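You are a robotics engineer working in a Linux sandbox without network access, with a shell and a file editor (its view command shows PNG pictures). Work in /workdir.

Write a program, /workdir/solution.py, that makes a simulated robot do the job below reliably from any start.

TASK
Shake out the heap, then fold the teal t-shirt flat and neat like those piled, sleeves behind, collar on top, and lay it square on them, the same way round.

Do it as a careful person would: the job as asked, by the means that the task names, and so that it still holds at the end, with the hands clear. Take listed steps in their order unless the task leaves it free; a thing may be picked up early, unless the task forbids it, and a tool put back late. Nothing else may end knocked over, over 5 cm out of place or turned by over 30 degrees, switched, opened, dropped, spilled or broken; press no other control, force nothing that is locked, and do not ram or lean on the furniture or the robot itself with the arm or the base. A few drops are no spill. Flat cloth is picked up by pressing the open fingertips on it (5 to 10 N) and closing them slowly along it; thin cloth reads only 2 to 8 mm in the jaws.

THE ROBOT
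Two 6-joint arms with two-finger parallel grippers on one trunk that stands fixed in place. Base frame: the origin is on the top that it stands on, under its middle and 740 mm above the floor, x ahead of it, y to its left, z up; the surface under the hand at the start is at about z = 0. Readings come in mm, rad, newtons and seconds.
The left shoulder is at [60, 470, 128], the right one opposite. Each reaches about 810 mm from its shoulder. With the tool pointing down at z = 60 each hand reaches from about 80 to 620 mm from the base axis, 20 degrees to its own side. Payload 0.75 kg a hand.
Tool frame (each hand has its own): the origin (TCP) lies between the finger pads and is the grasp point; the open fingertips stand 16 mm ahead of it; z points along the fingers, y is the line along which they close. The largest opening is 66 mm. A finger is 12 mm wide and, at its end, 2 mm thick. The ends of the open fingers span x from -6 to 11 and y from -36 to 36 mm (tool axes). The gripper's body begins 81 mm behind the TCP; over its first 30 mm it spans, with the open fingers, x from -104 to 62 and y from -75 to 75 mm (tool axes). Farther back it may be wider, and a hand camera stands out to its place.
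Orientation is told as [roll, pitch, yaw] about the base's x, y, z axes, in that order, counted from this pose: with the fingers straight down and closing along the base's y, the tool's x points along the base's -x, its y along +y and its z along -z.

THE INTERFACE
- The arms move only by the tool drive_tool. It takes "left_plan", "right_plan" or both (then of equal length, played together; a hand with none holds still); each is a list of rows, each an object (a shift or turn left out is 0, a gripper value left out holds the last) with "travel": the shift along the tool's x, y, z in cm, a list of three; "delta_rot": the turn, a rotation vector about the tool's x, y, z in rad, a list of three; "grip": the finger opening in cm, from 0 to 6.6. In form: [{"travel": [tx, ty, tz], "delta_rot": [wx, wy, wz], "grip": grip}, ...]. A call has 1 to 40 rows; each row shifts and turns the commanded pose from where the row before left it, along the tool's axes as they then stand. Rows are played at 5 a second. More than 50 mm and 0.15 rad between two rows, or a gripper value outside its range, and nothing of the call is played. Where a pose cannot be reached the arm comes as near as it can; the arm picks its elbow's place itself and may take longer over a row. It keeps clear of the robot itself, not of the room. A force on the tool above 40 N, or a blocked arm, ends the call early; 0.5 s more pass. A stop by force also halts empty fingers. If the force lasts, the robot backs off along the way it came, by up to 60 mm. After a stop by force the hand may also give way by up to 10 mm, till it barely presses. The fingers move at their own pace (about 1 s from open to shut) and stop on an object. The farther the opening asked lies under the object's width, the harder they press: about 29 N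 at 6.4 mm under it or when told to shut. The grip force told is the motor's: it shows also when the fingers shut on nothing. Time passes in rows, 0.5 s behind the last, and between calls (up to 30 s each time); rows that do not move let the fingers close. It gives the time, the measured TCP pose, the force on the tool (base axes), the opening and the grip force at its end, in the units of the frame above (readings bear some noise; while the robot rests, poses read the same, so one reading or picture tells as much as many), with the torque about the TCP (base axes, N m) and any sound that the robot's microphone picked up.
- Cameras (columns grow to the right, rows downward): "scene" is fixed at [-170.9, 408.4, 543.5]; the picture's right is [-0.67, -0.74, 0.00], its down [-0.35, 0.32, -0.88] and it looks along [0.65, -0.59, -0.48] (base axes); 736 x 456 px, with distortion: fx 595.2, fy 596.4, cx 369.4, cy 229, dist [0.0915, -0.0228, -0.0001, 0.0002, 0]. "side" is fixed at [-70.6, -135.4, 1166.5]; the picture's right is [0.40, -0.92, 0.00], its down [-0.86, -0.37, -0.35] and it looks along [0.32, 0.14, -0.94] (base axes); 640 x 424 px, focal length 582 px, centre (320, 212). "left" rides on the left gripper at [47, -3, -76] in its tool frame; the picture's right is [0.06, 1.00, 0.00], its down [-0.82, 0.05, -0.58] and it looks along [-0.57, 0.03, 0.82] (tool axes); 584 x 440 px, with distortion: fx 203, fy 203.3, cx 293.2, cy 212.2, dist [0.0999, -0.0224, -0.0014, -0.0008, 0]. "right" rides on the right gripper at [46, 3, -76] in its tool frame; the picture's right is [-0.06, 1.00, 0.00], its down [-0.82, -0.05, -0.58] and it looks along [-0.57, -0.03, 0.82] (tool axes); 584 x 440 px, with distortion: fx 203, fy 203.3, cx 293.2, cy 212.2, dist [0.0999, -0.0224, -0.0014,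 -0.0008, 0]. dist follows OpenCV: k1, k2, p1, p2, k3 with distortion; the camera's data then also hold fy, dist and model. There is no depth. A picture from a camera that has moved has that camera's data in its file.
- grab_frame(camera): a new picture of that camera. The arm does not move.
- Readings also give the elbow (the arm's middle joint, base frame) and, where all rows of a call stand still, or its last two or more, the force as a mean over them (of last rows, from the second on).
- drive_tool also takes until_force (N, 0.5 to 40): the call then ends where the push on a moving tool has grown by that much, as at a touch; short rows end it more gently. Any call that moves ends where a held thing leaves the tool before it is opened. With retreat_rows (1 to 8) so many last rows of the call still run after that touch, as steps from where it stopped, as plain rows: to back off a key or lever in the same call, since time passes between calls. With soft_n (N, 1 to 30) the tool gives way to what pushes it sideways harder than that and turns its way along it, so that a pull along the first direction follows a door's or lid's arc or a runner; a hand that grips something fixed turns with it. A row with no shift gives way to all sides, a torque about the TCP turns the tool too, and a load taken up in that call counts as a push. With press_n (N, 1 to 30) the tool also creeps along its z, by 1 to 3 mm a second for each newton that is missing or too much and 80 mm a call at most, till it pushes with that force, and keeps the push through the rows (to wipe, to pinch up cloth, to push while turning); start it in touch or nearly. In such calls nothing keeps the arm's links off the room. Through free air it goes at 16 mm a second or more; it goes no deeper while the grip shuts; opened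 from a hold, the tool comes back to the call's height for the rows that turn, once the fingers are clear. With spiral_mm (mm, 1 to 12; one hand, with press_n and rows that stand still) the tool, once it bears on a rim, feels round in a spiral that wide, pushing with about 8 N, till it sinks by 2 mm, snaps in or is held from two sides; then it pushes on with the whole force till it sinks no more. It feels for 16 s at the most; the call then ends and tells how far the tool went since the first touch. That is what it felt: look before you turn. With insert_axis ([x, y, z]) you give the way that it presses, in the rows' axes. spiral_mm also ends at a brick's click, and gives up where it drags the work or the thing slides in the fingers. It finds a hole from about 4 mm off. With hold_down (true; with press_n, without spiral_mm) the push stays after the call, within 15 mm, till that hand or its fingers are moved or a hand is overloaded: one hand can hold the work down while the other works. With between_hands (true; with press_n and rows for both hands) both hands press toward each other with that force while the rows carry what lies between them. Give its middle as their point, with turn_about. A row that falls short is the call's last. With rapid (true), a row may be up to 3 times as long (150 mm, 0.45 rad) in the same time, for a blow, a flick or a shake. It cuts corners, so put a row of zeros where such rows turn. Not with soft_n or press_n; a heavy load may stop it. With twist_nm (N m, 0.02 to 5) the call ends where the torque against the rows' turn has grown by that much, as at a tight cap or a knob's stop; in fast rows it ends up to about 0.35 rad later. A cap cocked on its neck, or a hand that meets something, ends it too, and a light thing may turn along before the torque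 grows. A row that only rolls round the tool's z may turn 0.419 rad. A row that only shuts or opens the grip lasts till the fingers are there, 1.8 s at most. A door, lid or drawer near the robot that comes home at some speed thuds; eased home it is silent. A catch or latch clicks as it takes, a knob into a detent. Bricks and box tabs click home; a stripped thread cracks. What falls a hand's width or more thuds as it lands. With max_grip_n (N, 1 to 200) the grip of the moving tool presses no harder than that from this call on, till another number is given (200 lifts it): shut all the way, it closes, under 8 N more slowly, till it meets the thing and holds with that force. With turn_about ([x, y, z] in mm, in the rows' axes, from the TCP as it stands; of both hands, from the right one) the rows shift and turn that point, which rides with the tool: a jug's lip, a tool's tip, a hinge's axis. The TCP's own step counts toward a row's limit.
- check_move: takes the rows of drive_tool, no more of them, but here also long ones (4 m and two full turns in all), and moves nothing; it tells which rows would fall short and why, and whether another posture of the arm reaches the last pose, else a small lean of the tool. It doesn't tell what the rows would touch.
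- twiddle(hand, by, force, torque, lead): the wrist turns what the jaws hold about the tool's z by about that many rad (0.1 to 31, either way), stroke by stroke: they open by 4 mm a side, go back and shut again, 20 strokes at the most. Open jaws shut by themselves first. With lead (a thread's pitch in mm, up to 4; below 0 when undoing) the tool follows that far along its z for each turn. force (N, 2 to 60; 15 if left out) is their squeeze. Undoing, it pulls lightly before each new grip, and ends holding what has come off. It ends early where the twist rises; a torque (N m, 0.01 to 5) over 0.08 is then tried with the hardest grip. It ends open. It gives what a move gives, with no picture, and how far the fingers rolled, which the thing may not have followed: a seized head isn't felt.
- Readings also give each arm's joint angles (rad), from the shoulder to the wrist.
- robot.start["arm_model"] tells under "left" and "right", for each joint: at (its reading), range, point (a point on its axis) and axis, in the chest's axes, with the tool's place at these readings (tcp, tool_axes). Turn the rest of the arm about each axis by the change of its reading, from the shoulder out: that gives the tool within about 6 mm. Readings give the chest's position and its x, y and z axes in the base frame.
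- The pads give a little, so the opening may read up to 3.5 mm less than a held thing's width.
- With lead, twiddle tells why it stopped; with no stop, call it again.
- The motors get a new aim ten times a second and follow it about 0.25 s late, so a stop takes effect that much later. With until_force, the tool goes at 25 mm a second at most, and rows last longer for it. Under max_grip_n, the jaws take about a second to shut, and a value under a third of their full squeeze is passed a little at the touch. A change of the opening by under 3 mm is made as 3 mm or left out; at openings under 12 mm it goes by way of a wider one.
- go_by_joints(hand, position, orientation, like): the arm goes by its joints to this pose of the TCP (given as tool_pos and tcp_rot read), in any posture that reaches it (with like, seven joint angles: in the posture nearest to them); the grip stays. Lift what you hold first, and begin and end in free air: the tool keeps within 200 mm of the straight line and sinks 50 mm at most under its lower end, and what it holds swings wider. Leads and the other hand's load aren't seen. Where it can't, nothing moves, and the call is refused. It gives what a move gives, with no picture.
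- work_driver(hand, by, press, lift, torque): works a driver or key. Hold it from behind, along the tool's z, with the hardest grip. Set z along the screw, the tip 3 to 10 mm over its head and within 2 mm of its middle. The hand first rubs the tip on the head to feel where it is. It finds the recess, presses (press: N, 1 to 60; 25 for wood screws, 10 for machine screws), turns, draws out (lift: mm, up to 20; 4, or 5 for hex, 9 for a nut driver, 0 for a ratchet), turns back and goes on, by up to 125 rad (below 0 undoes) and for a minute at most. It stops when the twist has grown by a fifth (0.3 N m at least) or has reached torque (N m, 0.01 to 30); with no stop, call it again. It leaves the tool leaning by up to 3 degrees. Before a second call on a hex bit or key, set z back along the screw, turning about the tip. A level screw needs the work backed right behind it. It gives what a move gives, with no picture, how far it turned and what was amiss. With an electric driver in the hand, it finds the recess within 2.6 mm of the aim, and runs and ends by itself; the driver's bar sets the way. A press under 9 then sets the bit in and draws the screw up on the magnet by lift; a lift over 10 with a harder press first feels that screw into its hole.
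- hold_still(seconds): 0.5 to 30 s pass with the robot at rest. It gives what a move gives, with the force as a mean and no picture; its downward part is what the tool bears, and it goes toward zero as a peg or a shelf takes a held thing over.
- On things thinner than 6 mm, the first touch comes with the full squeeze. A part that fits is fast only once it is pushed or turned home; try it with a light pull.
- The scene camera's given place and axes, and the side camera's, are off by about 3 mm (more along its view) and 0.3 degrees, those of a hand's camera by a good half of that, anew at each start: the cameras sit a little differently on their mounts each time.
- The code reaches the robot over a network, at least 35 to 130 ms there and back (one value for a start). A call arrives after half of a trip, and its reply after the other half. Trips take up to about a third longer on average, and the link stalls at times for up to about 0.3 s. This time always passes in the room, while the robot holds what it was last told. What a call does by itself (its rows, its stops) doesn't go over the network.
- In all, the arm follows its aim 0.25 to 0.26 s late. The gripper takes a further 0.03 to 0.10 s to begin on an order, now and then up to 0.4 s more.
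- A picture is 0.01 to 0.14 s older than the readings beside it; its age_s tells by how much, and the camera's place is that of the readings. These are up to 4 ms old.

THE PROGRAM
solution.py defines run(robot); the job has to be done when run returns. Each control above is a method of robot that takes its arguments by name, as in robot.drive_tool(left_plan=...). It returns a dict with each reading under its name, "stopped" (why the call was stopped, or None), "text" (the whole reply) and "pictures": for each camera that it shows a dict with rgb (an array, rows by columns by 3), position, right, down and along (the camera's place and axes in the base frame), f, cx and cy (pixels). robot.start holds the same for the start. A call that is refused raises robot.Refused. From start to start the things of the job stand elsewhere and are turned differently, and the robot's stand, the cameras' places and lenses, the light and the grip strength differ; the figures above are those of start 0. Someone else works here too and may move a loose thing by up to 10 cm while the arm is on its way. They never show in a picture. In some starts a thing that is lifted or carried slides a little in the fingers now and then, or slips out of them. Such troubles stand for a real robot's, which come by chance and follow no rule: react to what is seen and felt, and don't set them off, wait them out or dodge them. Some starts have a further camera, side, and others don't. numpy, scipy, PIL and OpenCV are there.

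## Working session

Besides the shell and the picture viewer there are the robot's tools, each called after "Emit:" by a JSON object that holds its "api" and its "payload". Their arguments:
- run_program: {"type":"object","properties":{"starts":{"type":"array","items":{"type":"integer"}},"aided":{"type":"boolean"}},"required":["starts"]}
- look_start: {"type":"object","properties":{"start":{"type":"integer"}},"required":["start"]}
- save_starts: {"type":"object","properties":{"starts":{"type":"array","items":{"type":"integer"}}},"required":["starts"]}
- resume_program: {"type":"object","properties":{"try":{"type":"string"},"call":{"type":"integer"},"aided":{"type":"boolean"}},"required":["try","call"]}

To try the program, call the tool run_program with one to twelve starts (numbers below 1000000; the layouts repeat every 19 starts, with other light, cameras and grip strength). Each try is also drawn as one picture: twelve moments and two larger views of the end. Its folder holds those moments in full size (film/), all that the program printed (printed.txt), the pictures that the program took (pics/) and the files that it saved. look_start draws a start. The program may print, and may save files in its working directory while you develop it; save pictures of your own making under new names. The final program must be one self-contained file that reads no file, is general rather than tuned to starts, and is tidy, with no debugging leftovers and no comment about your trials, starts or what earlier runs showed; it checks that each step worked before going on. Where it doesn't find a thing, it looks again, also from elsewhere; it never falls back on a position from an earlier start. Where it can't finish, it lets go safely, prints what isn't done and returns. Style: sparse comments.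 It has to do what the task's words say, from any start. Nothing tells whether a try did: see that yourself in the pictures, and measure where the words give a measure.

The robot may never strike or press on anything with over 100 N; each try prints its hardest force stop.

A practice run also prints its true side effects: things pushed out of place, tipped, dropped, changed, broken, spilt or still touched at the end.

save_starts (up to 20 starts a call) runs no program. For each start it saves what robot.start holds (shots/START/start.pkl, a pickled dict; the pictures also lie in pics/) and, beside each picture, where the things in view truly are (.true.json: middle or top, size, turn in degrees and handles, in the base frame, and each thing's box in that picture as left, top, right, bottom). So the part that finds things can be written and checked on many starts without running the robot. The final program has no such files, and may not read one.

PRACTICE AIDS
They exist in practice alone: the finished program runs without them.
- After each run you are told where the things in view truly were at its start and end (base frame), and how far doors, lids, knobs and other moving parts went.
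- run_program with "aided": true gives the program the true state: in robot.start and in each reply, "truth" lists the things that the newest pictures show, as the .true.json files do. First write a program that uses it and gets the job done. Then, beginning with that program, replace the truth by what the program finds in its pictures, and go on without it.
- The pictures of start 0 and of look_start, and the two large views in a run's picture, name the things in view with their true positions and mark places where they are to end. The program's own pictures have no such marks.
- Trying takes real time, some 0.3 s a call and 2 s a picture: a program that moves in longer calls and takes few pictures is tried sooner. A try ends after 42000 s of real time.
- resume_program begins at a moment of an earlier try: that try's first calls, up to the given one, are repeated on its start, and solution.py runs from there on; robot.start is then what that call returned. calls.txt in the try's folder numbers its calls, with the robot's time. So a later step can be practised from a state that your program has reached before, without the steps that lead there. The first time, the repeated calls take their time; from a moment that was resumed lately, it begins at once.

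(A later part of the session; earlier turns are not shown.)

```bash
cd /workdir/src; cat vision.py
```

```text
CELL = 2.0
MAP_X, MAP_Y = np.meshgrid(np.arange(800, -440, -CELL), np.arange(760, -760, -CELL), indexing="ij")
MAP_XY = np.stack([MAP_X, MAP_Y], -1)
WOOD = np.array([170.0, 131.0, 75.0])


def cells(points):
    """Map column and row of places on the table."""
    points = np.asarray(points, float)
    return np.stack([MAP_Y[0, 0] - points[..., 1], MAP_X[0, 0] - points[..., 0]], -1) / CELL


def places(pixels):
    pixels = np.asarray(pixels, float)
    return np.stack([MAP_X[0, 0] - CELL * pixels[..., 1], MAP_Y[0, 0] - CELL * pixels[..., 0]], -1)


def sample(field, points):
    u, v = np.moveaxis(cells(points), -1, 0)
    return ndimage.map_coordinates(field, [np.ravel(v), np.ravel(u)], output=float, order=1,
                                   mode="nearest").reshape(np.shape(u))


def morph(mask, operation, radius):
    size = 2 * int(round(radius / CELL)) + 1
    disc = cv2.getStructuringElement(cv2.MORPH_ELLIPSE, (size, size))
    return cv2.morphologyEx(mask.astype(np.uint8), operation, disc) > 0


def area(mask):
    return float(mask.sum()) * CELL**2


def patches(mask, least):
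    """The connected parts of mask that have at least that area, largest first."""
    labels, _ = ndimage.label(mask)
    sizes = np.bincount(labels.ravel())[1:] * CELL**2
    return [labels == k + 1 for k in np.argsort(-sizes) if sizes[k] >= least]


def hull(points):
    mask = np.zeros(MAP_X.shape, np.uint8)
    cv2.fillConvexPoly(mask, cv2.convexHull(np.round(cells(points)).astype(np.int32)), 1)
    return mask > 0


def depth_inside(mask):
    """The distance to mask's edge, below zero outside."""
    inside, outside = (cv2.distanceTransform(m.astype(np.uint8), cv2.DIST_L2, 0) for m in (mask, ~mask))
    return np.where(mask, inside - 0.5, 0.5 - outside) * CELL


def near(centre, radius):
    return np.hypot(MAP_X - centre[0], MAP_Y - centre[1]) < radius


def is_teal(rgb):
    r, g, b = np.moveaxis(rgb.astype(np.float32), -1, 0)
    return (g - r > 0.09 * (g + r) + 4) & (b > 0.4 * g) & (b < 1.4 * g)


def warmth(rgb):
    r, g, b = np.moveaxis(rgb.astype(np.float32), -1, 0)
    return (r - b) * (r >= g)


def wood_colour(rgb):
    """The median colour of the warmest part of a picture, or None if it shows little wood."""
    pixels = rgb[::3, ::3].reshape(-1, 3).astype(float)
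    pixels = pixels[(warmth(pixels) > 35) & (pixels.max(1) < 250)]
    if len(pixels) < 1500:
        return None
    share = warmth(pixels) / pixels[:, 0]
    return np.median(pixels[share >= np.median(share)], axis=0)


class View:
    """A picture with its camera's pose."""

    def __init__(self, picture, gains=1.0):
        self.rgb = np.clip(picture["rgb"] * gains, 0, 255).astype(np.uint8)
        self.position = np.array(picture["position"], float)
        self.axes = np.array([picture["right"], picture["down"], picture["along"]], float).T
        self.focal = np.array([picture["f"], picture.get("fy", picture["f"])], float)
        self.centre = np.array([picture["cx"], picture["cy"]], float)
        self.dist = picture.get("dist", [0.0] * 5)
        warm = warmth(self.rgb)
        self.wood_warmth = float(np.percentile(np.r_[warm[warm > 35], 100], 80))

    def moved(self, rotation, shift, mount=np.zeros(6)):
        view = object.__new__(View)
        view.__dict__.update(self.__dict__)
        view.position = rotation @ (self.position + self.axes @ mount[3:]) + shift
        view.axes = rotation @ self.axes @ turn(mount[:3])
        return view

    def remounted(self, mount):
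        return self.moved(np.eye(3), 0.0, mount)

    def project(self, points):
        d = (np.asarray(points, float) - self.position) @ self.axes
        depth = np.maximum(d[..., 2], 1e-3)
        x, y = d[..., 0] / depth, d[..., 1] / depth
        k1, k2, p1, p2, k3 = self.dist
        behind = x * x + y * y > 3.0
        r2 = np.minimum(x * x + y * y, 3.0)
        gain = 1 + r2 * (k1 + r2 * (k2 + r2 * k3))
        pixels = np.stack([x * gain + 2 * p1 * x * y + p2 * (r2 + 2 * x * x),
                           y * gain + 2 * p2 * x * y + p1 * (r2 + 2 * y * y)], -1) * self.focal + self.centre
        pixels[behind] = -99.0
        return pixels

    def plan(self, height=0.0, most_slant=1.6):
        """The picture laid on the map, true for things at that height. Black where unseen."""
        within = near(self.position, most_slant * (self.position[2] - height))
        pixels = np.full(MAP_XY.shape, -99, np.float32)
        pixels[within] = self.project(np.pad(MAP_XY[within], ((0, 0), (0, 1)), constant_values=height))
        inside = ((pixels > 1) & (pixels < np.array(self.rgb.shape[1::-1]) - 2)).all(-1)
        return cv2.remap(self.rgb, pixels, None, cv2.INTER_LINEAR) * inside[..., None]

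    def cast(self, points, height):
        """Where points appear on the plan for that height."""
        rays = np.asarray(points, float) - self.position
        return self.position[:2] + rays[..., :2] * (height - self.position[2]) / rays[..., 2:]

    def is_wood(self, plan, share=0.45):
        return warmth(plan) > share * self.wood_warmth


def grain(view, most_slant=1.6):
    """The fine pattern of the table top on the map, and where it is seen."""
    plan = view.plan(0.0, most_slant)
    wood = morph(view.is_wood(plan), cv2.MORPH_CLOSE, 10)
    weight = (morph(wood, cv2.MORPH_ERODE, 5) & ~morph(is_teal(plan), cv2.MORPH_DILATE, 12)).astype(np.float32)
    light = np.log(cv2.cvtColor(plan, cv2.COLOR_RGB2GRAY).astype(np.float32) + 5) * weight
    fine, coarse = (cv2.GaussianBlur(light, (0, 0), s) / (cv2.GaussianBlur(weight, (0, 0), s) + 1e-3) for s in (0.8, 5))
    return (fine - coarse) * weight, weight


def grain_matches(reference, view, search, half=22):
    """Pixels of view and the places on the table that they show."""
    pattern, seen = grain(view)
    usable = np.minimum(*(cv2.blur(m, (2 * half + 1,) * 2) for m in (seen, reference[1]))) > 0.75
    edge = half + search
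    here, there = [], []
    for v, u in np.argwhere(usable[edge:-edge:14, edge:-edge:14]) * 14 + edge:
        score = cv2.matchTemplate(reference[0][v - edge:v + edge + 1, u - edge:u + edge + 1],
                                  pattern[v - half:v + half + 1, u - half:u + half + 1], cv2.TM_CCOEFF_NORMED)
        j, i = np.unravel_index(score.argmax(), score.shape)
        if score[j, i] < 0.45 or min(i, j) == 0 or max(i, j) == 2 * search:
            continue
        s = score[j - 1:j + 2, i - 1:i + 2].astype(float)
        mixed = (s[0, 2] + s[2, 0] - s[0, 0] - s[2, 2]) / 4
        sharpness = np.array([[2 * s[1, 1] - s[1, 0] - s[1, 2], mixed], [mixed, 2 * s[1, 1] - s[0, 1] - s[2, 1]]])
        if np.linalg.eigvalsh(sharpness)[0] > 0.002:
            fraction = np.linalg.solve(sharpness, [(s[1, 2] - s[1, 0]) / 2, (s[2, 1] - s[0, 1]) / 2])
            here.append([u, v])
            there.append([u + i - search, v + j - search] + np.clip(fraction, -1, 1))
    if len(here) < 12:
        return None
    here, there = (np.pad(places(p), ((0, 0), (0, 1))) for p in (here, there))
    return view.project(here), there


def register(reference, view, searches, spread):
    """The change of view's pose that lays its table pattern on the reference, with the matches."""
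    mount, scale = np.zeros(6), np.repeat(spread, 3)

    def misfit(x):
        off = (view.remounted(x).project(points) - pixels).ravel() / tolerance
        return np.r_[tolerance * np.sign(off) * np.sqrt(np.log1p(off**2) * 20 / len(pixels)), x / scale]

    for search in searches:
        found = grain_matches(reference, view.remounted(mount), search)
        if found is None:
            return None
        pixels, points = found
        for tolerance in (8, 3, 1.5) if search > 4 else (1,):
            mount = least_squares(misfit, mount, x_scale=scale).x
    good = np.linalg.norm(view.remounted(mount).project(points) - pixels, axis=1) < 2.0
    if good.sum() < 12 or good.mean() < 0.6:
        return None
    return mount, pixels[good], points[good]


def hand_view(arm, view, joints, errors, mount):
    return view.moved(*arm.correction(joints, errors), mount)


def fit_arm(arm, samples):
    """Joint offsets and camera mount from pictures matched to the table."""
    spread = np.array([0.015, 0.008, 0.008, 0.05, 0.05, 0.05, 6, 6, 3, 0.004, 0.004, 0.004, 1.5, 1.5, 1.5])

    def misfit(x):
        parts = [(hand_view(arm, view, joints, x[:9], x[9:]).project(points) - pixels).ravel() / np.sqrt(len(pixels) / 6)
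                 for view, joints, pixels, points in samples]
        return np.concatenate(parts + [x / spread])

    x = least_squares(misfit, np.r_[arm.errors, arm.mount], x_scale=spread, loss="soft_l1").x
    arm.errors, arm.mount = x[:9], x[9:]


class Sight:
    """What several views together show at one height: cloth is what one sees teal and none sees as table."""

    def __init__(self, views, height, pile=None, most_slant=1.3):
        self.views, self.height, self.pile = views, height, pile
        teal, self.wood, self.white = (np.zeros(MAP_X.shape, bool) for _ in range(3))
        self.seen = near((0, 0), 60)
        for view in views:
            plan = view.plan(height, most_slant)
            clear = ~morph(hull(view.cast(pile.corners(), height)), cv2.MORPH_DILATE, 5) if pile else True
            green = is_teal(plan)
            print_ = prints(plan, green)
            teal |= (green | print_) & clear
            self.white |= print_ & clear
            for patch in patches(morph(view.is_wood(plan) & ~print_, cv2.MORPH_OPEN, 2), 1500):
                self.wood |= patch
            self.seen |= green | print_ | view.is_wood(plan, 0.2)
        self.seen |= self.wood
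        self.teal = morph(ndimage.binary_fill_holes(teal & ~self.wood), cv2.MORPH_OPEN, 4)
        self.cloth = (patches(self.teal, 5000) or [np.zeros_like(teal)])[0]
        self.points = MAP_XY[self.cloth]
        self.depth = depth_inside(self.cloth)

    def inward(self, place, distance):
        """The point that lies so much deeper in the cloth than place."""
        ring = np.array([heading(angle) for angle in np.arange(8) * np.pi / 4])
        return place + distance * unit(sample(self.depth, place + 12 * ring) @ ring)


def prints(plan, teal):
    """Where a plan shows the flower print: white petals on the cloth and what they enclose."""
    bright = plan.min(-1) > 2.2 * np.median(np.r_[plan[teal].min(-1), 30]) + 15
    found = np.zeros_like(teal)
    labels, _ = ndimage.label(ndimage.binary_fill_holes(morph(teal, cv2.MORPH_CLOSE, 2)) & ~teal)
    for k, box in enumerate(ndimage.find_objects(labels)):
        hole = labels[box] == k + 1
        if 200 < area(hole) < 12000 and bright[box][hole].mean() > 0.45:
            found[box] |= hole
    return found


class Eyes:
    """The cameras. Hand pictures are tied to one another by the grain of the table."""

    POSES = [(300, 260, 230, -0.9, -0.1, 0.2), (250, 170, 190, -2.0, 0.1, 0.2), (330, 160, 210, -2.3, -0.1, -0.25),
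             (150, 190, 190, -1.2, -0.25, 0.1), (200, 160, 200, 0.0, -0.3, -0.3), (300, 230, 340, -0.6, 0.25, -0.1),
             (140, 300, 280, -1.9, -0.2, -0.3), (360, 400, 300, 0.0, 0.2, 0.0)]

    def __init__(self, mover):
        self.mover = mover
        self.overhead = ["side"] if "side" in mover.reply["pictures"] else []
        self.atlas = None
        self.casts = {}

    def grab(self, camera):
        """A new view, with the camera's colour cast taken out by the colour of the table."""
        picture = self.mover.robot.grab_frame(camera=camera)["pictures"][camera]
        colours = self.casts.setdefault(camera, [])
        colour = wood_colour(picture["rgb"])
        if colour is not None:
            colours.append(colour)
        return View(picture, WOOD / np.median(colours or [WOOD], axis=0))

    def extend(self, view):
        pattern, seen = grain(view, 1.2)
        self.atlas = np.where(self.atlas[1] > 0, self.atlas[0], pattern), np.maximum(self.atlas[1], seen)

    def calibrate(self):
        """Measure how far each hand truly lies from its readings. Returns the views taken."""
        arms = self.mover.arms
        self.mover.go({arm: arm.route(at(arm.shoulder + [210, 30 * arm.side, 0], 300), yaw=0.3 * arm.side,
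                                      lean=UPRIGHT, grip=OPEN) for arm in arms})
        fixed = [self.grab(camera) for camera in self.overhead + ["scene"]]
        self.atlas = grain(fixed[0], 2.5)
        shots = {arm: [] for arm in arms}
        for x, y, z, yaw, *lean in self.POSES:
            self.mover.go({arm: [dict(tip=np.array([x, y * arm.side, z]), yaw=yaw * arm.side,
                                      lean=np.multiply(lean, [1, arm.side])), {}] for arm in arms})
            for arm in arms:
                shots[arm].append((self.grab(arm.name), arm.joints(*arm.reading)))
        for spread in ((0.08, 20.0), (0.015, 4.0)):
            views = []
            for arm in arms:
                samples = []
                for view, joints in shots[arm]:
                    guess = hand_view(arm, view, joints, arm.errors, arm.mount)
                    found = register(self.atlas, guess, (22, 8, 4), spread)
                    if found:
                        samples.append((view, joints, *found[1:]))
                        views.append(guess.remounted(found[0]))
                fit_arm(arm, samples)
        for view in views:
            self.extend(view)
        return fixed + (views or [hand_view(arm, *shot, arm.errors, arm.mount) for arm in arms for shot in shots[arm]])

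    def from_hand(self, arm):
        view = hand_view(arm, self.grab(arm.name), arm.joints(*arm.reading), arm.errors, arm.mount)
        found = register(self.atlas, view, (8, 4), (0.01, 3.0))
        if found:
            view = view.remounted(found[0])
            self.extend(view)
        return view

    def glance(self, arms):
        return [self.from_hand(arm) for arm in arms] + [self.grab(camera) for camera in self.overhead]

    def perch(self, arm, centre, height, back, swing):
        """Steps to a pose from which the hand's camera looks down on centre."""
        angle = arm.azimuth(centre) + swing * arm.side
        radius = np.clip(arm.distance(centre) - back, 190, 430)
        place = arm.shoulder[:2] + radius * heading(angle)
        place = unit(place) * max(norm(place), 210)
        tilt = np.arctan2(norm(centre - place) + 47, height + 92) - 0.15
        yaw = arm.azimuth(place) + wrap(bearing(centre - place) - arm.azimuth(place))
        rise = [dict(tip=at(arm.tip, 130))] if arm.tip[2] < 125 else []
        return rise, dict(tip=at(place, height), yaw=yaw, lean=unit(centre - place) * min(tilt, 0.6), grip=OPEN)

    def look(self, centre, arms=None, height=360.0, back=200.0, swing=0.0):
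        arms = arms or self.mover.arms
        poses = {arm: self.perch(arm, np.asarray(centre, float), height, back, swing) for arm in arms}
        if any(rise for rise, _ in poses.values()):
            self.mover.go({arm: rise for arm, (rise, _) in poses.items() if rise})
        self.mover.travel({arm: pose for arm, (_, pose) in poses.items()})
        self.mover.settle(arms)
        return self.glance(arms)
```

```bash
cd /workdir/src; cat shapes.py dbg.py
```

```text
# Half of the spread shirt's outline: distance from the hem, distance from the middle line.
HALF_SHIRT = np.array([(0, 0), (2, 157), (253, 159), (254, 196), (330, 237), (388, 158), (416, 100), (434, 51), (423, 0)])
SHIRT_LENGTH = 434.0
SIDE_ROWS = np.r_[30:236:6, 290:330:4]
CHEST_ROWS = np.r_[270:380:4]


def trace(corners, step=12.0):
    return np.concatenate([np.linspace(a, b, int(norm(b - a) / step) + 1, endpoint=False)
                           for a, b in zip(corners[:-1], corners[1:])])


SHIRT_OUTLINE = trace(np.r_[HALF_SHIRT, HALF_SHIRT[-2::-1] * [1, -1]].astype(float))
BODY_OUTLINE = SHIRT_OUTLINE[(SHIRT_OUTLINE[:, 0] < 240) | (SHIRT_OUTLINE[:, 0] > 395)]


def grid(along, across, count=(8, 12)):
    return np.stack(np.meshgrid(np.linspace(*along, count[0]), np.linspace(*across, count[1])), -1).reshape(-1, 2)


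class Frame:
    """Axes on the table. For the shirt they start at the hem's middle and point to the collar and to the left."""

    def __init__(self, origin, angle):
        self.origin, self.angle = np.asarray(origin, float), float(angle)
        self.along = heading(angle)
        self.across = perp(self.along)

    def place(self, coords):
        return self.origin + np.asarray(coords, float) @ np.array([self.along, self.across])

    def coords(self, points):
        return (points - self.origin) @ np.array([self.along, self.across]).T


def fit_outline(depth, outline, guesses):
    """The frame that lays outline best on the edge of a shape, and its cost."""
    fits = [least_squares(lambda x: sample(depth, Frame(x[:2], x[2]).place(outline)), [*guess.origin, guess.angle],
                          loss="cauchy", f_scale=5, x_scale=(1, 1, 0.005), max_nfev=40)
            for guess in guesses]
    best = min(fits, key=lambda fit: fit.cost)
    return Frame(best.x[:2], wrap(best.x[2])), best.cost / len(outline)


def extreme(points, direction, band=4.0):
    """The middle of a shape's farthest tip in that direction."""
    reach = points @ unit(direction)
    tip = points[reach.argmax()]
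    return points[(reach > reach.max() - band) & (np.linalg.norm(points - tip, axis=1) < 25)].mean(0)


def borders(coords, low, high):
    """The median right and left border of a shape between two distances along its frame."""
    rows = [coords[(coords[:, 0] >= s) & (coords[:, 0] < s + 6), 1] for s in np.arange(low, high, 6)]
    ends = [(row.min(), row.max()) for row in rows if len(row)]
    if not ends:
        raise Setback("the cloth is not where it should be")
    return np.median(ends, axis=0)


def edges(sight, frame, side, rows):
    """At these distances along frame, how far to that side the cloth gives way to bare table; nan where it is hidden."""
    across = np.arange(24.0, 290.0, CELL)
    lines = frame.place(np.stack(np.meshgrid(rows, side * across, indexing="ij"), -1))
    teal, wood = (sample(mask.astype(np.float32), lines) > 0.5 for mask in (sight.teal, sight.wood))
    index, bare = np.arange(len(across)), wood.argmax(1)
    last = (teal * index * (index < bare[:, None])).max(1)
    return np.where((last > 0) & (bare - last < 7), across[last] + CELL / 2, np.nan)


def median_seen(values, otherwise):
    seen = values[np.isfinite(values)]
    return np.median(seen) if len(seen) > 2 else otherwise


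def follow(sight, frame, side, before):
    """The frame, moved with the cloth's edge on that side, which lay so far out at SIDE_ROWS."""
    slide = side * (edges(sight, frame, side, SIDE_ROWS) - before)
    seen = abs(slide) < 45
    middle, swing = least_squares(lambda x: np.r_[x[0] + x[1] * (SIDE_ROWS[seen] / 180 - 1) - slide[seen], 0.3 * x],
                                  (0, 0), loss="soft_l1", f_scale=3).x
    return Frame(frame.place((0, middle - swing)), frame.angle + swing / 180)


def fit_hem(sight):
    """The frame in which the cloth ends most like the shirt's hem, and the misfit in mm."""
    outline = trace(np.array([(110, 154), (0, 154), (0, -154), (110, -154)], float))
    inside, outside = grid((25, 130), (-125, 125)), grid((15, 60), (-190, 190), (4, 2))
    found = []
    for angle in np.arange(0, 2 * np.pi, np.pi / 12):
        coords = Frame((0, 0), angle).coords(sight.points)
        low = np.percentile(coords[:, 0], 1.5)
        end = coords[coords[:, 0] < low + 90, 1]
        guess = Frame(Frame((0, 0), angle).place((low, (end.min() + end.max()) / 2)), angle)
        frame, _ = fit_outline(sight.depth, outline, [guess])
        misfit = (np.minimum(abs(sample(sight.depth, frame.place(outline))), 30).mean()
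                  + 40 * (sample(sight.depth, frame.place(inside)) < 0).mean()
                  + 10 * (sample(sight.depth, frame.place(outside)) > 0).mean())
        found.append((frame, misfit))
    return min(found, key=lambda hem: hem[1])


def fit_shirt(sight, held):
    """How the shirt lies, told from its flat part away from the two places where it was held; None if unclear."""
    contours = cv2.findContours(sight.cloth.astype(np.uint8), cv2.RETR_EXTERNAL, cv2.CHAIN_APPROX_NONE)[0]
    rim, inner = (points[abs((points - held[0]) @ perp(unit(held[1] - held[0]))) > 70]
                  for points in (places(max(contours, key=len)[::4, 0]), sight.points[::40]))
    if len(rim) < 30 or not len(inner):
        return None
    shape = depth_inside(cv2.fillPoly(np.zeros(MAP_X.shape, np.uint8), [cells(SHIRT_OUTLINE).astype(np.int32)], 1) > 0)
    found = []
    for angle in np.arange(0, 2 * np.pi, np.pi / 12):
        guesses = [Frame(origin, angle) for origin in sight.points.mean(0) - 217 * heading(angle)
                   + grid((-130, 130), (-130, 130), (14, 14))]
        misfits = np.minimum(abs(sample(shape, np.array([guess.coords(rim) for guess in guesses]))), 30).mean(1)
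        fit = least_squares(lambda x: sample(shape, Frame(x[:2], x[2]).coords(rim)), [*guesses[misfits.argmin()].origin, angle],
                            loss="cauchy", f_scale=8, x_scale=(1, 1, 0.005), max_nfev=15)
        frame = Frame(fit.x[:2], wrap(fit.x[2]))
        found.append((frame, np.minimum(abs(fit.fun), 30).mean() + 40 * (sample(shape, frame.coords(inner)) < -10).mean()))
    frame, misfit = min(found, key=lambda option: option[1])
    return frame if misfit < 15 else None


class Pile(Frame):
    """The pile: its axes start at its middle and point from the collars to the fold."""

    def __init__(self, origin, angle, length=222.0, width=180.0, height=42.0):
        super().__init__(origin, angle)
        self.length, self.width, self.height = length, width, height
        self.flower, self.flower_area = self.place((45, 0)), 0.0

    def crease(self):
        """How far from the middle line a side is creased; the folds widen a little as they settle."""
        return self.width / 2 - 8

    def corners(self):
        return np.array([at(self.place((s * self.length / 2, v * self.width / 2)), z)
                         for s in (1, -1) for v in (1, -1) for z in (0, self.height)])

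    def gap(self, balls):
        offsets = np.c_[abs(self.coords(balls[:, :2])), balls[:, 2]] - (self.length / 2, self.width / 2, self.height + 6)
        return float((np.linalg.norm(np.maximum(offsets, 0), axis=1) - balls[:, 3]).min())

    def footprint(self):
        return hull(self.corners()[:, :2])


def flowers(view, height):
    """The middles of the whole flower prints that view shows, taken to lie at that height."""
    plan = view.plan(height, 2.5)
    return [MAP_XY[patch].mean(0) for patch in patches(prints(plan, is_teal(plan)), 2200)]


def flower_area(views, flower):
    """How much of the flower print at that point shows; pleats make it less."""
    plans = (view.plan(flower[2], 2.5) for view in views)
    areas = [area(prints(plan, is_teal(plan)) & near(flower, 70)) for plan in plans]
    return np.median([size for size in areas if size > 0.7 * max(areas)] or 0.0)


def locate_flower(views, guess, radius=70.0):
    """The point nearest to the lines of sight to the flower at about guess, or None if no view shows it."""
    matrix, target, seen = np.diag([0, 0, 2e-3]), np.array([0, 0, 2e-3 * guess[2]]), False
    for view in views:
        for place in flowers(view, guess[2]):
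            if norm(place - guess[:2]) < radius:
                ray = unit(at(place, guess[2]) - view.position)
                across = np.eye(3) - np.outer(ray, ray)
                matrix, target, seen = matrix + across, target + across @ view.position, True
    return np.linalg.solve(matrix, target) if seen else None


def fit_pile(views, flower):
    """The pile under that flower, and how ill its outline fits."""
    sight = Sight(views, 0.7 * flower[2])
    depth = depth_inside(sight.teal & near(flower, 200))
    outline = trace(np.array([(-105, 90), (111, 90), (111, -90), (-105, -90), (-105, 90)], float))
    guesses = [Frame(flower[:2] - 45 * heading(angle), angle) for angle in np.arange(0, 2 * np.pi, np.pi / 12)]
    guesses.sort(key=lambda guess: np.minimum(abs(sample(depth, guess.place(outline))), 20).mean())
    frame, cost = fit_outline(depth, outline, guesses[:1])
    coords = frame.coords(MAP_XY[depth > 0])
    coords = coords[(abs(coords) < (135, 110)).all(1)]
    if area(depth > 0) < 20000 or cost > 40:
        return None, 40 + cost
    right, left = borders(coords, -80, 80)
    front, back = borders(coords[:, ::-1], -66, 66)
    front = min(front, *(borders(coords[:, ::-1], v - 9, v + 9)[0] for v in (-52, 52)))
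    pile = Pile(frame.place(((front + back) / 2, (left + right) / 2)), frame.angle, back - front, left - right, flower[2])
    pile.flower, pile.flower_area = flower[:2], flower_area(views, flower)
    return pile, cost


def table_top(views):
    """The table on the map: the hull of what most views show as wood around the robot."""
    votes = np.zeros(MAP_X.shape)
    for view in views:
        plan = view.plan(0.0, 1.5)
        votes += 1.5 * view.is_wood(plan, 0.62) - (~view.is_wood(plan) & ~is_teal(plan) & (plan.max(-1) > 60))
    wood = morph(morph(votes > 0, cv2.MORPH_CLOSE, 6), cv2.MORPH_OPEN, 16)
    parts = [part for part in patches(wood, 10000) if area(part & near((80, 0), 300)) > 5000]
    if not parts:
        raise Setback("the table is not seen")
    return hull(MAP_XY[np.any(parts, axis=0)])


import time, pickle, traceback, functools
T0=time.time();N=[0]
np.set_printoptions(precision=1,suppress=True,linewidth=250)
def log(*a):
    with open('log.txt','a') as f: print(*a,file=f)
def _fmt(x):
    if isinstance(x,Pile): return f'Pile({x.origin},{np.degrees(x.angle):.1f},{x.length:.0f}x{x.width:.0f}x{x.height:.0f},fl {x.flower})'
    if isinstance(x,Frame): return f'Frame({x.origin},{np.degrees(x.angle):.1f})'
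    if isinstance(x,Grasp): return f'G({x.place},{np.degrees(bearing(x.closing)):.0f},sp {x.spin:.1f})'
    if isinstance(x,Arm): return x.name
    if isinstance(x,dict): return '{'+', '.join(f'{_fmt(k)}:{_fmt(v)}' for k,v in x.items())+'}'
    if isinstance(x,(list,tuple)): return '['+', '.join(_fmt(v) for v in x[:4])+']' if not(len(x) and isinstance(x[0],View)) else f'{len(x)} views'
    if isinstance(x,float): return f'{x:.2f}'
    return str(x) if not isinstance(x,Sight) else f'Sight({area(x.cloth):.0f},white {area(x.white&x.cloth):.0f})'
def _pack(views): return [dict(v.__dict__,rgb=cv2.imencode('.jpg',v.rgb[...,::-1],[1,97,cv2.IMWRITE_JPEG_SAMPLING_FACTOR,cv2.IMWRITE_JPEG_SAMPLING_FACTOR_444])[1]) for v in views]
def dump(tag,views,job,**k):
    N[0]+=1;log('  dump',N[0],tag,'calls',CALLS[0])
    pickle.dump(dict(views=_pack(views),pile=job.pile and job.pile.__dict__,station=job.station and job.station.__dict__,**k),open(f'{N[0]:02d}_{tag}.pkl','wb'))
def save_state(job):
    pickle.dump(dict(arms=[(a.errors,a.mount) for a in job.arms],atlas=[x.astype(np.float16) for x in job.eyes.atlas],table=job.table>0,pile=job.pile.__dict__,station=job.station.__dict__),open('state.pkl','wb'))
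def _wrap(cls,name,after=None):
    f=getattr(cls,name)
    @functools.wraps(f)
    def g(self,*a,**k):
        log(f'> {name} call {CALLS[0]}',_fmt(a)[:230]) if name not in('plan_grasps','find_hem','shirt_frame') else 0
        try: r=f(self,*a,**k)
        except Setback as e:
            if not getattr(e,'said',0): log('  SETBACK',name,e);e.said=1
            raise
        if r is not None: log(f'< {name}',_fmt(r)[:230])
        if after: after(self,r)
        return r
    setattr(cls,name,g)
def _surveyed(j,r):
    log('pile',_fmt(j.pile),'station',_fmt(j.station),*[(np.degrees(a.errors[:6]),a.errors[6:]) for a in j.arms]);dump('survey',j.sight.views,j,height=4.);save_state(j)
_wrap(Job,'survey',_surveyed)
_wrap(Job,'observe',lambda j,r:dump('look',r.views,j,height=r.height))
_wrap(Job,'view_closely',lambda j,r:dump('close',r,j,height=30.))
_wrap(Job,'crease_excess',lambda j,r:dump('hold',LAST[0].views,j,height=7.))
for _n in 'make_room both_can_stack smooth find_pile hem_corners spread pull_out lay_from find_hem lay_flat turn_over shirt_frame carry_over fold_hem fold_sleeve tuck packet_frame review faults take_off fold_side fold_sides strip_frame covers fold_half stack recover pinch plan_grasps'.split(): _wrap(Job,_n)
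_si=Sight.__init__
def _si2(self,views,height,pile=None,*a): _si(self,views,height,pile,*a);LAST[:]=[self]
LAST=[]
Sight.__init__=_si2
_reg=register
def register(*a,**k):
    r=_reg(*a,**k);REG.append(f'{len(r[1])}({norm(r[0][:3])*1000:.0f},{norm(r[0][3:]):.1f})' if r else '-');return r
REG=[];CALLS=[0]
class Spy:
    def __init__(s,r): s.r=r;s.start=r.start;s.Refused=r.Refused;s.job=None
    def grab_frame(s,**k): CALLS[0]+=1;return s.r.grab_frame(**k)
    def go_by_joints(s,**k): CALLS[0]+=1;log('  BYJOINTS',k['hand']);r=s.r.go_by_joints(**k);log('   ',r['time'],r['stopped'],r[k['hand']+'_tool_pos']-np.array(k['position']));return r
    def __getattr__(s,n): return getattr(s.r,n)
    def drive_tool(s,**k):
        CALLS[0]+=1;r=s.r.drive_tool(**k);s.last=r
        odd=[l for l in r['text'].split('\n') if not l.startswith(('time','left_','right_','chest','left joints','right joints','stops so'))]
        if odd: log('  TEXT',CALLS[0],len(k.get('left_plan') or k.get('right_plan')),'rows',*odd)
        return r
_go=Mover.go
def _go2(self,paths,*a,**k):
    if REG: log('  reg',*REG);REG.clear()
    try: return _go(self,paths,*a,**k)
    finally:
        r=self.reply
        log(f"  go {CALLS[0]} t{r['time']:.0f} real {time.time()-T0:.0f} {(r['stopped'] or '')[:90]}",*[f"| {a.name[0]} {a.tip.round()} e {(a.true_tip()-a.tip).round()} F {a.force.round()} o {a.opening}" for a in paths])
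Mover.go=_go2
def print(*a,file=None,_p=print):
    if file: _p(*a,file=file)
    else: _p(*a);log('PRINT',*a)
_run=run
def run(robot):
    import os;log('cwd',os.getcwd())
    try: (globals().get('experiment') or _run)(Spy(robot))
    except Exception: log(traceback.format_exc());raise

_ff=Job.faults
def _faults(self):
    n=len(ALLV);r=_ff(self);dump('final',ALLV[n:],self,height=50.);ALLV.clear();return r
Job.faults=_faults
ALLV=[];_lk=Eyes.look
def _look(self,*a,**k):
    r=_lk(self,*a,**k);ALLV.extend(r);return r
Eyes.look=_look
_ei=Eyes.__init__
def _ei2(self,m):
    _ei(self,m)
    import os
    if os.getcwd().split('start')[-1] in NOSIDE: self.overhead=[];log('NO SIDE CAMERA')
Eyes.__init__=_ei2
NOSIDE=['153','138','162']
_pr=print
def print(*a,file=None):
    if a and isinstance(a[0],(ValueError,IndexError)): log(traceback.format_exc())
    _pr(*a,file=file)


def resumed(robot,run):
    s0=pickle.load(open('/workdir/shots/0/start.pkl','rb'));st=pickle.load(open(f'/workdir/runs/{run}/state.pkl','rb'))
    r=robot.hold_still(seconds=0.5)
    robot.start=dict(s0,**{k:v for k,v in r.items() if k!='pictures'})
    j=Job(robot)
    for a,(e,m) in zip(j.arms,st['arms']):
        a.errors,a.mount=e,m;a.adopt(a.true_tip(),a.reading[1])
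    j.eyes.atlas=tuple(x.astype(np.float32) for x in st['atlas']);j.table=depth_inside(st['table'])
    j.pile=object.__new__(Pile);j.pile.__dict__.update(st['pile']);j.station=Frame(st['station']['origin'],st['station']['angle'])
    return j
def peek(j,tag,cams):
    N[0]+=1
    for c in cams: cv2.imwrite(f'p{N[0]:02d}_{tag}_{c}.jpg',j.mover.robot.grab_frame(camera=c)['pictures'][c]['rgb'][...,::-1])
def watch(j,arm,place,target,lean=.5):
    d=np.asarray(target,float)-np.asarray(place[:2],float)
    j.mover.travel({arm:dict(tip=np.array(place,float),yaw=arm.azimuth(place)+wrap(bearing(d)-arm.azimuth(place)),lean=unit(d)*lean,grip=OPEN)})
def final(j):
    c=j.pile.origin;a=j.arm_for(c)
    dump('final',[v for back,swing in ((130,.3),(20,-.25)) for v in j.eyes.look(c,[a],250.,back,swing)],j,height=50.)
ROUNDS=18;LAST_RESTART=8
```

```bash
cd /workdir; cat fi.py; echo ----; cat fake.py; echo ----; cat ed.py; ls runs | tail -30
```

```text
"""final outlines by carving at two heights. fi.py zoom cols run..."""
from dv import *
from multiprocessing import Pool
z=float(sys.argv[1]);cols=int(sys.argv[2])
def one(f):
    d=load(f);p=d['pile'];fr=S.Frame(p.origin,p.angle+np.pi);vs=d['views']
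    lo,hi=(S.Sight(vs,p.height+h).cloth for h in (2,24));m=lo&hi&S.near(p.origin,260)
    c=fr.coords(S.MAP_XY[m]);ext=[c[:,0].max()-p.length/2,-c[:,0].min()-p.length/2,c[:,1].max()-p.width/2,-c[:,1].min()-p.width/2]
    r,l=S.borders(c,-80,80);f0,c0=S.borders(c[:,::-1],-66,66)
    fl=S.locate_flower(vs,S.at(p.flower,62.))
    sv=np.stack(np.meshgrid(np.arange(160,-160,-1/z),np.arange(140,-140,-1/z),indexing='ij'),-1)
    px=lambda c:(int((140-c[1])*z),int((160-c[0])*z))
    v=min([v for v in vs if v.focal[0]<260],key=lambda v:S.norm(v.position[:2]-p.origin))
    P=np.pad(fr.place(sv),((0,0),(0,0),(0,1)),constant_values=60.)
    im=cv2.remap(v.rgb,v.project(P).astype(np.float32),None,cv2.INTER_CUBIC)
    im=np.clip(im*(125/np.percentile(im[S.is_teal(im)][:,1],60)),0,255).astype(np.uint8)
    for mm,col in ((lo,(0,0,255)),(m,(255,255,0))):
        k=(S.sample(mm.astype(np.float32),fr.place(sv))>.5).astype(np.uint8);cv2.drawContours(im,cv2.findContours(k,cv2.RETR_EXTERNAL,cv2.CHAIN_APPROX_NONE)[0],-1,col,1)
    cv2.rectangle(im,px((p.length/2,p.width/2)),px((-p.length/2,-p.width/2)),(255,0,0),1)
    t=[f[5:8]+' '+f[14:-13]+' c%.0f f%.0f l%.0f r%.0f'%tuple(ext),'median f%.0f l%.0f r%.0f'%(-f0-p.length/2,l-p.width/2,-r-p.width/2),'none' if fl is None else 'fl %.0f %.0f z%.0f a%.2f'%(*(fr.coords(fl[:2])-fr.coords(p.flower)),fl[2],S.flower_area(vs,fl)/max(getattr(p,'flower_area',6150),1))]
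    for i,x in enumerate(t): cv2.putText(im,x,(3,12+13*i),0,.42,(255,255,255),1)
    print(*t,[fr.coords(v.position[:2]).round().tolist() for v in vs if v.focal[0]<260]);return im
fs=[f for a in sys.argv[3:] for r in sorted(glob.glob('runs/'+a)) for f in sorted(glob.glob(r+'/*_final.pkl'))[-int(os.environ.get('K',4)):]]
sheet(Pool(2).map(one,fs),cols)
----
"""dry run of single steps on dumped states with an ideal robot"""
from dv import *
import traceback
class Fake:
    def __init__(s,start): s.start=start;s.job=None
    def drive_tool(s,**k):
        r=dict(s.start,stopped=None,text='')
        for a in s.job.arms:
            tip,ax=a.command
            r[a.name+'_tool_pos']=tip-S.TIP*ax[:,2];r[a.name+'_tcp_rot']=S.Rot.from_matrix(ax@S.FINGERS_DOWN).as_euler('xyz')
            r[a.name+'_opening']=a.grip or 3.;r[a.name+'_wrist_force']=[0,0,12]
        return r
    go_by_joints=drive_tool
def job_from(f):
    r=Fake(pickle.load(open('/workdir/shots/0/start.pkl','rb')));j=r.job=S.Job(r)
    d=load(f);st=pickle.load(open(os.path.dirname(f)+'/state.pkl','rb'))
    j.pile=d['pile'];j.table=S.depth_inside(st['table']);j.station=d['station'];j.sight=S.Sight(d['views'],d['height'],j.pile)
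    j.eyes.glance=lambda arms:d['views']
    return j
if __name__=='__main__':
    np.set_printoptions(precision=1,suppress=True)
    for f in [f for a in sys.argv[1:] for f in sorted(glob.glob('runs/'+a+'*.pkl'))]:
        j=job_from(f);j.plan_station();pg=j.plan_grasps;costs=[]
        def spy(g): r=pg(g);costs.append(round(r[1]) if r[0] else -1);return r
        j.plan_grasps=spy
        try:
            j.observe();hem=j.find_hem();fr=j.shirt_frame()
            what='flat' if fr else 'hem' if hem else 'spread'
            j.lay_flat(hem) if hem else j.spread()
            print(f[9:-4],what,'ok',costs)
        except S.Setback as e: print(f[9:-4],what,e,costs,[x.name for x in traceback.extract_tb(e.__traceback__)][1:4])
----
class Ed:
    def __init__(s,p): s.p='/workdir/src/'+p+'.py';s.s=open(s.p).read()
    def rep(s,a,b,n=1):
        assert a in s.s,a
        s.s=s.s.replace(a,b,n);s.save()
    def between(s,a,b,new):
        i=s.s.index(a);j=s.s.index(b,i);s.s=s.s[:i]+new+s.s[j:];s.save()
    def save(s): open(s.p,'w').write(s.s)
042_start6
042_start60
042_start63
042_start70
042_start79
042_start98
043_start114
043_start117
043_start118
043_start119
043_start120
043_start121
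043_start123
043_start124
043_start127
043_start128
043_start129
043_start134
044_start103
044_start107
044_start109
044_start133
044_start136
044_start137
044_start138
044_start140
044_start153
044_start155
044_start162
044_start91
```

```bash
cd /workdir; for d in runs/044_*; do echo "== $d"; grep -E "PRINT" $d/log.txt | cut -c1-200 | uniq -c | head -24; done
```

```text
== runs/044_start103
== runs/044_start107
== runs/044_start109
      1 PRINT the sides are not folded evenly
      3 PRINT a hand has no cloth
      1 PRINT The shirt on the pile is not neat: its front is pleated
== runs/044_start133
      1 PRINT The shirt on the pile is not neat: its front is pleated
      1 PRINT a hand has no cloth
      1 PRINT Not done: the shirt does not lie neatly folded on the pile.
== runs/044_start136
== runs/044_start137
== runs/044_start138
      1 PRINT out of reach, approached as far as the arm can: row 3 (row 3: the arm can't take that pose from this posture
      1 PRINT out of reach, approached as far as the arm can: row 1 (row 1: the arm can't take that pose from this posture
      1 PRINT out of reach, approached as far as the arm can: row 3 (row 3: the arm can't take that pose from this posture
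      1 PRINT The shirt on the pile is not neat: something sticks out
== runs/044_start140
      1 PRINT The shirt on the pile is not neat: it hangs over the pile's edge
      2 PRINT a hand has no cloth
== runs/044_start153
      1 PRINT The shirt on the pile is not neat: it hangs over the pile's edge
      2 PRINT The shirt on the pile is not neat: it hangs over the pile's edge; it lies off the pile's middle
== runs/044_start155
      1 PRINT The shirt on the pile is not neat: its front is pleated
== runs/044_start162
      1 PRINT out of reach, approached as far as the arm can: row 1 (row 1: the arm can't take that pose from this posture
      4 PRINT out of reach, approached as far as the arm can: row 1 (row 1: joint 4, 6 at its end (1 is at the shoulder)
      3 PRINT out of reach, approached as far as the arm can: row 1 (row 1: the arm can't take that pose from this posture
      1 PRINT Not done: the shirt does not lie neatly folded on the pile.
== runs/044_start91
```

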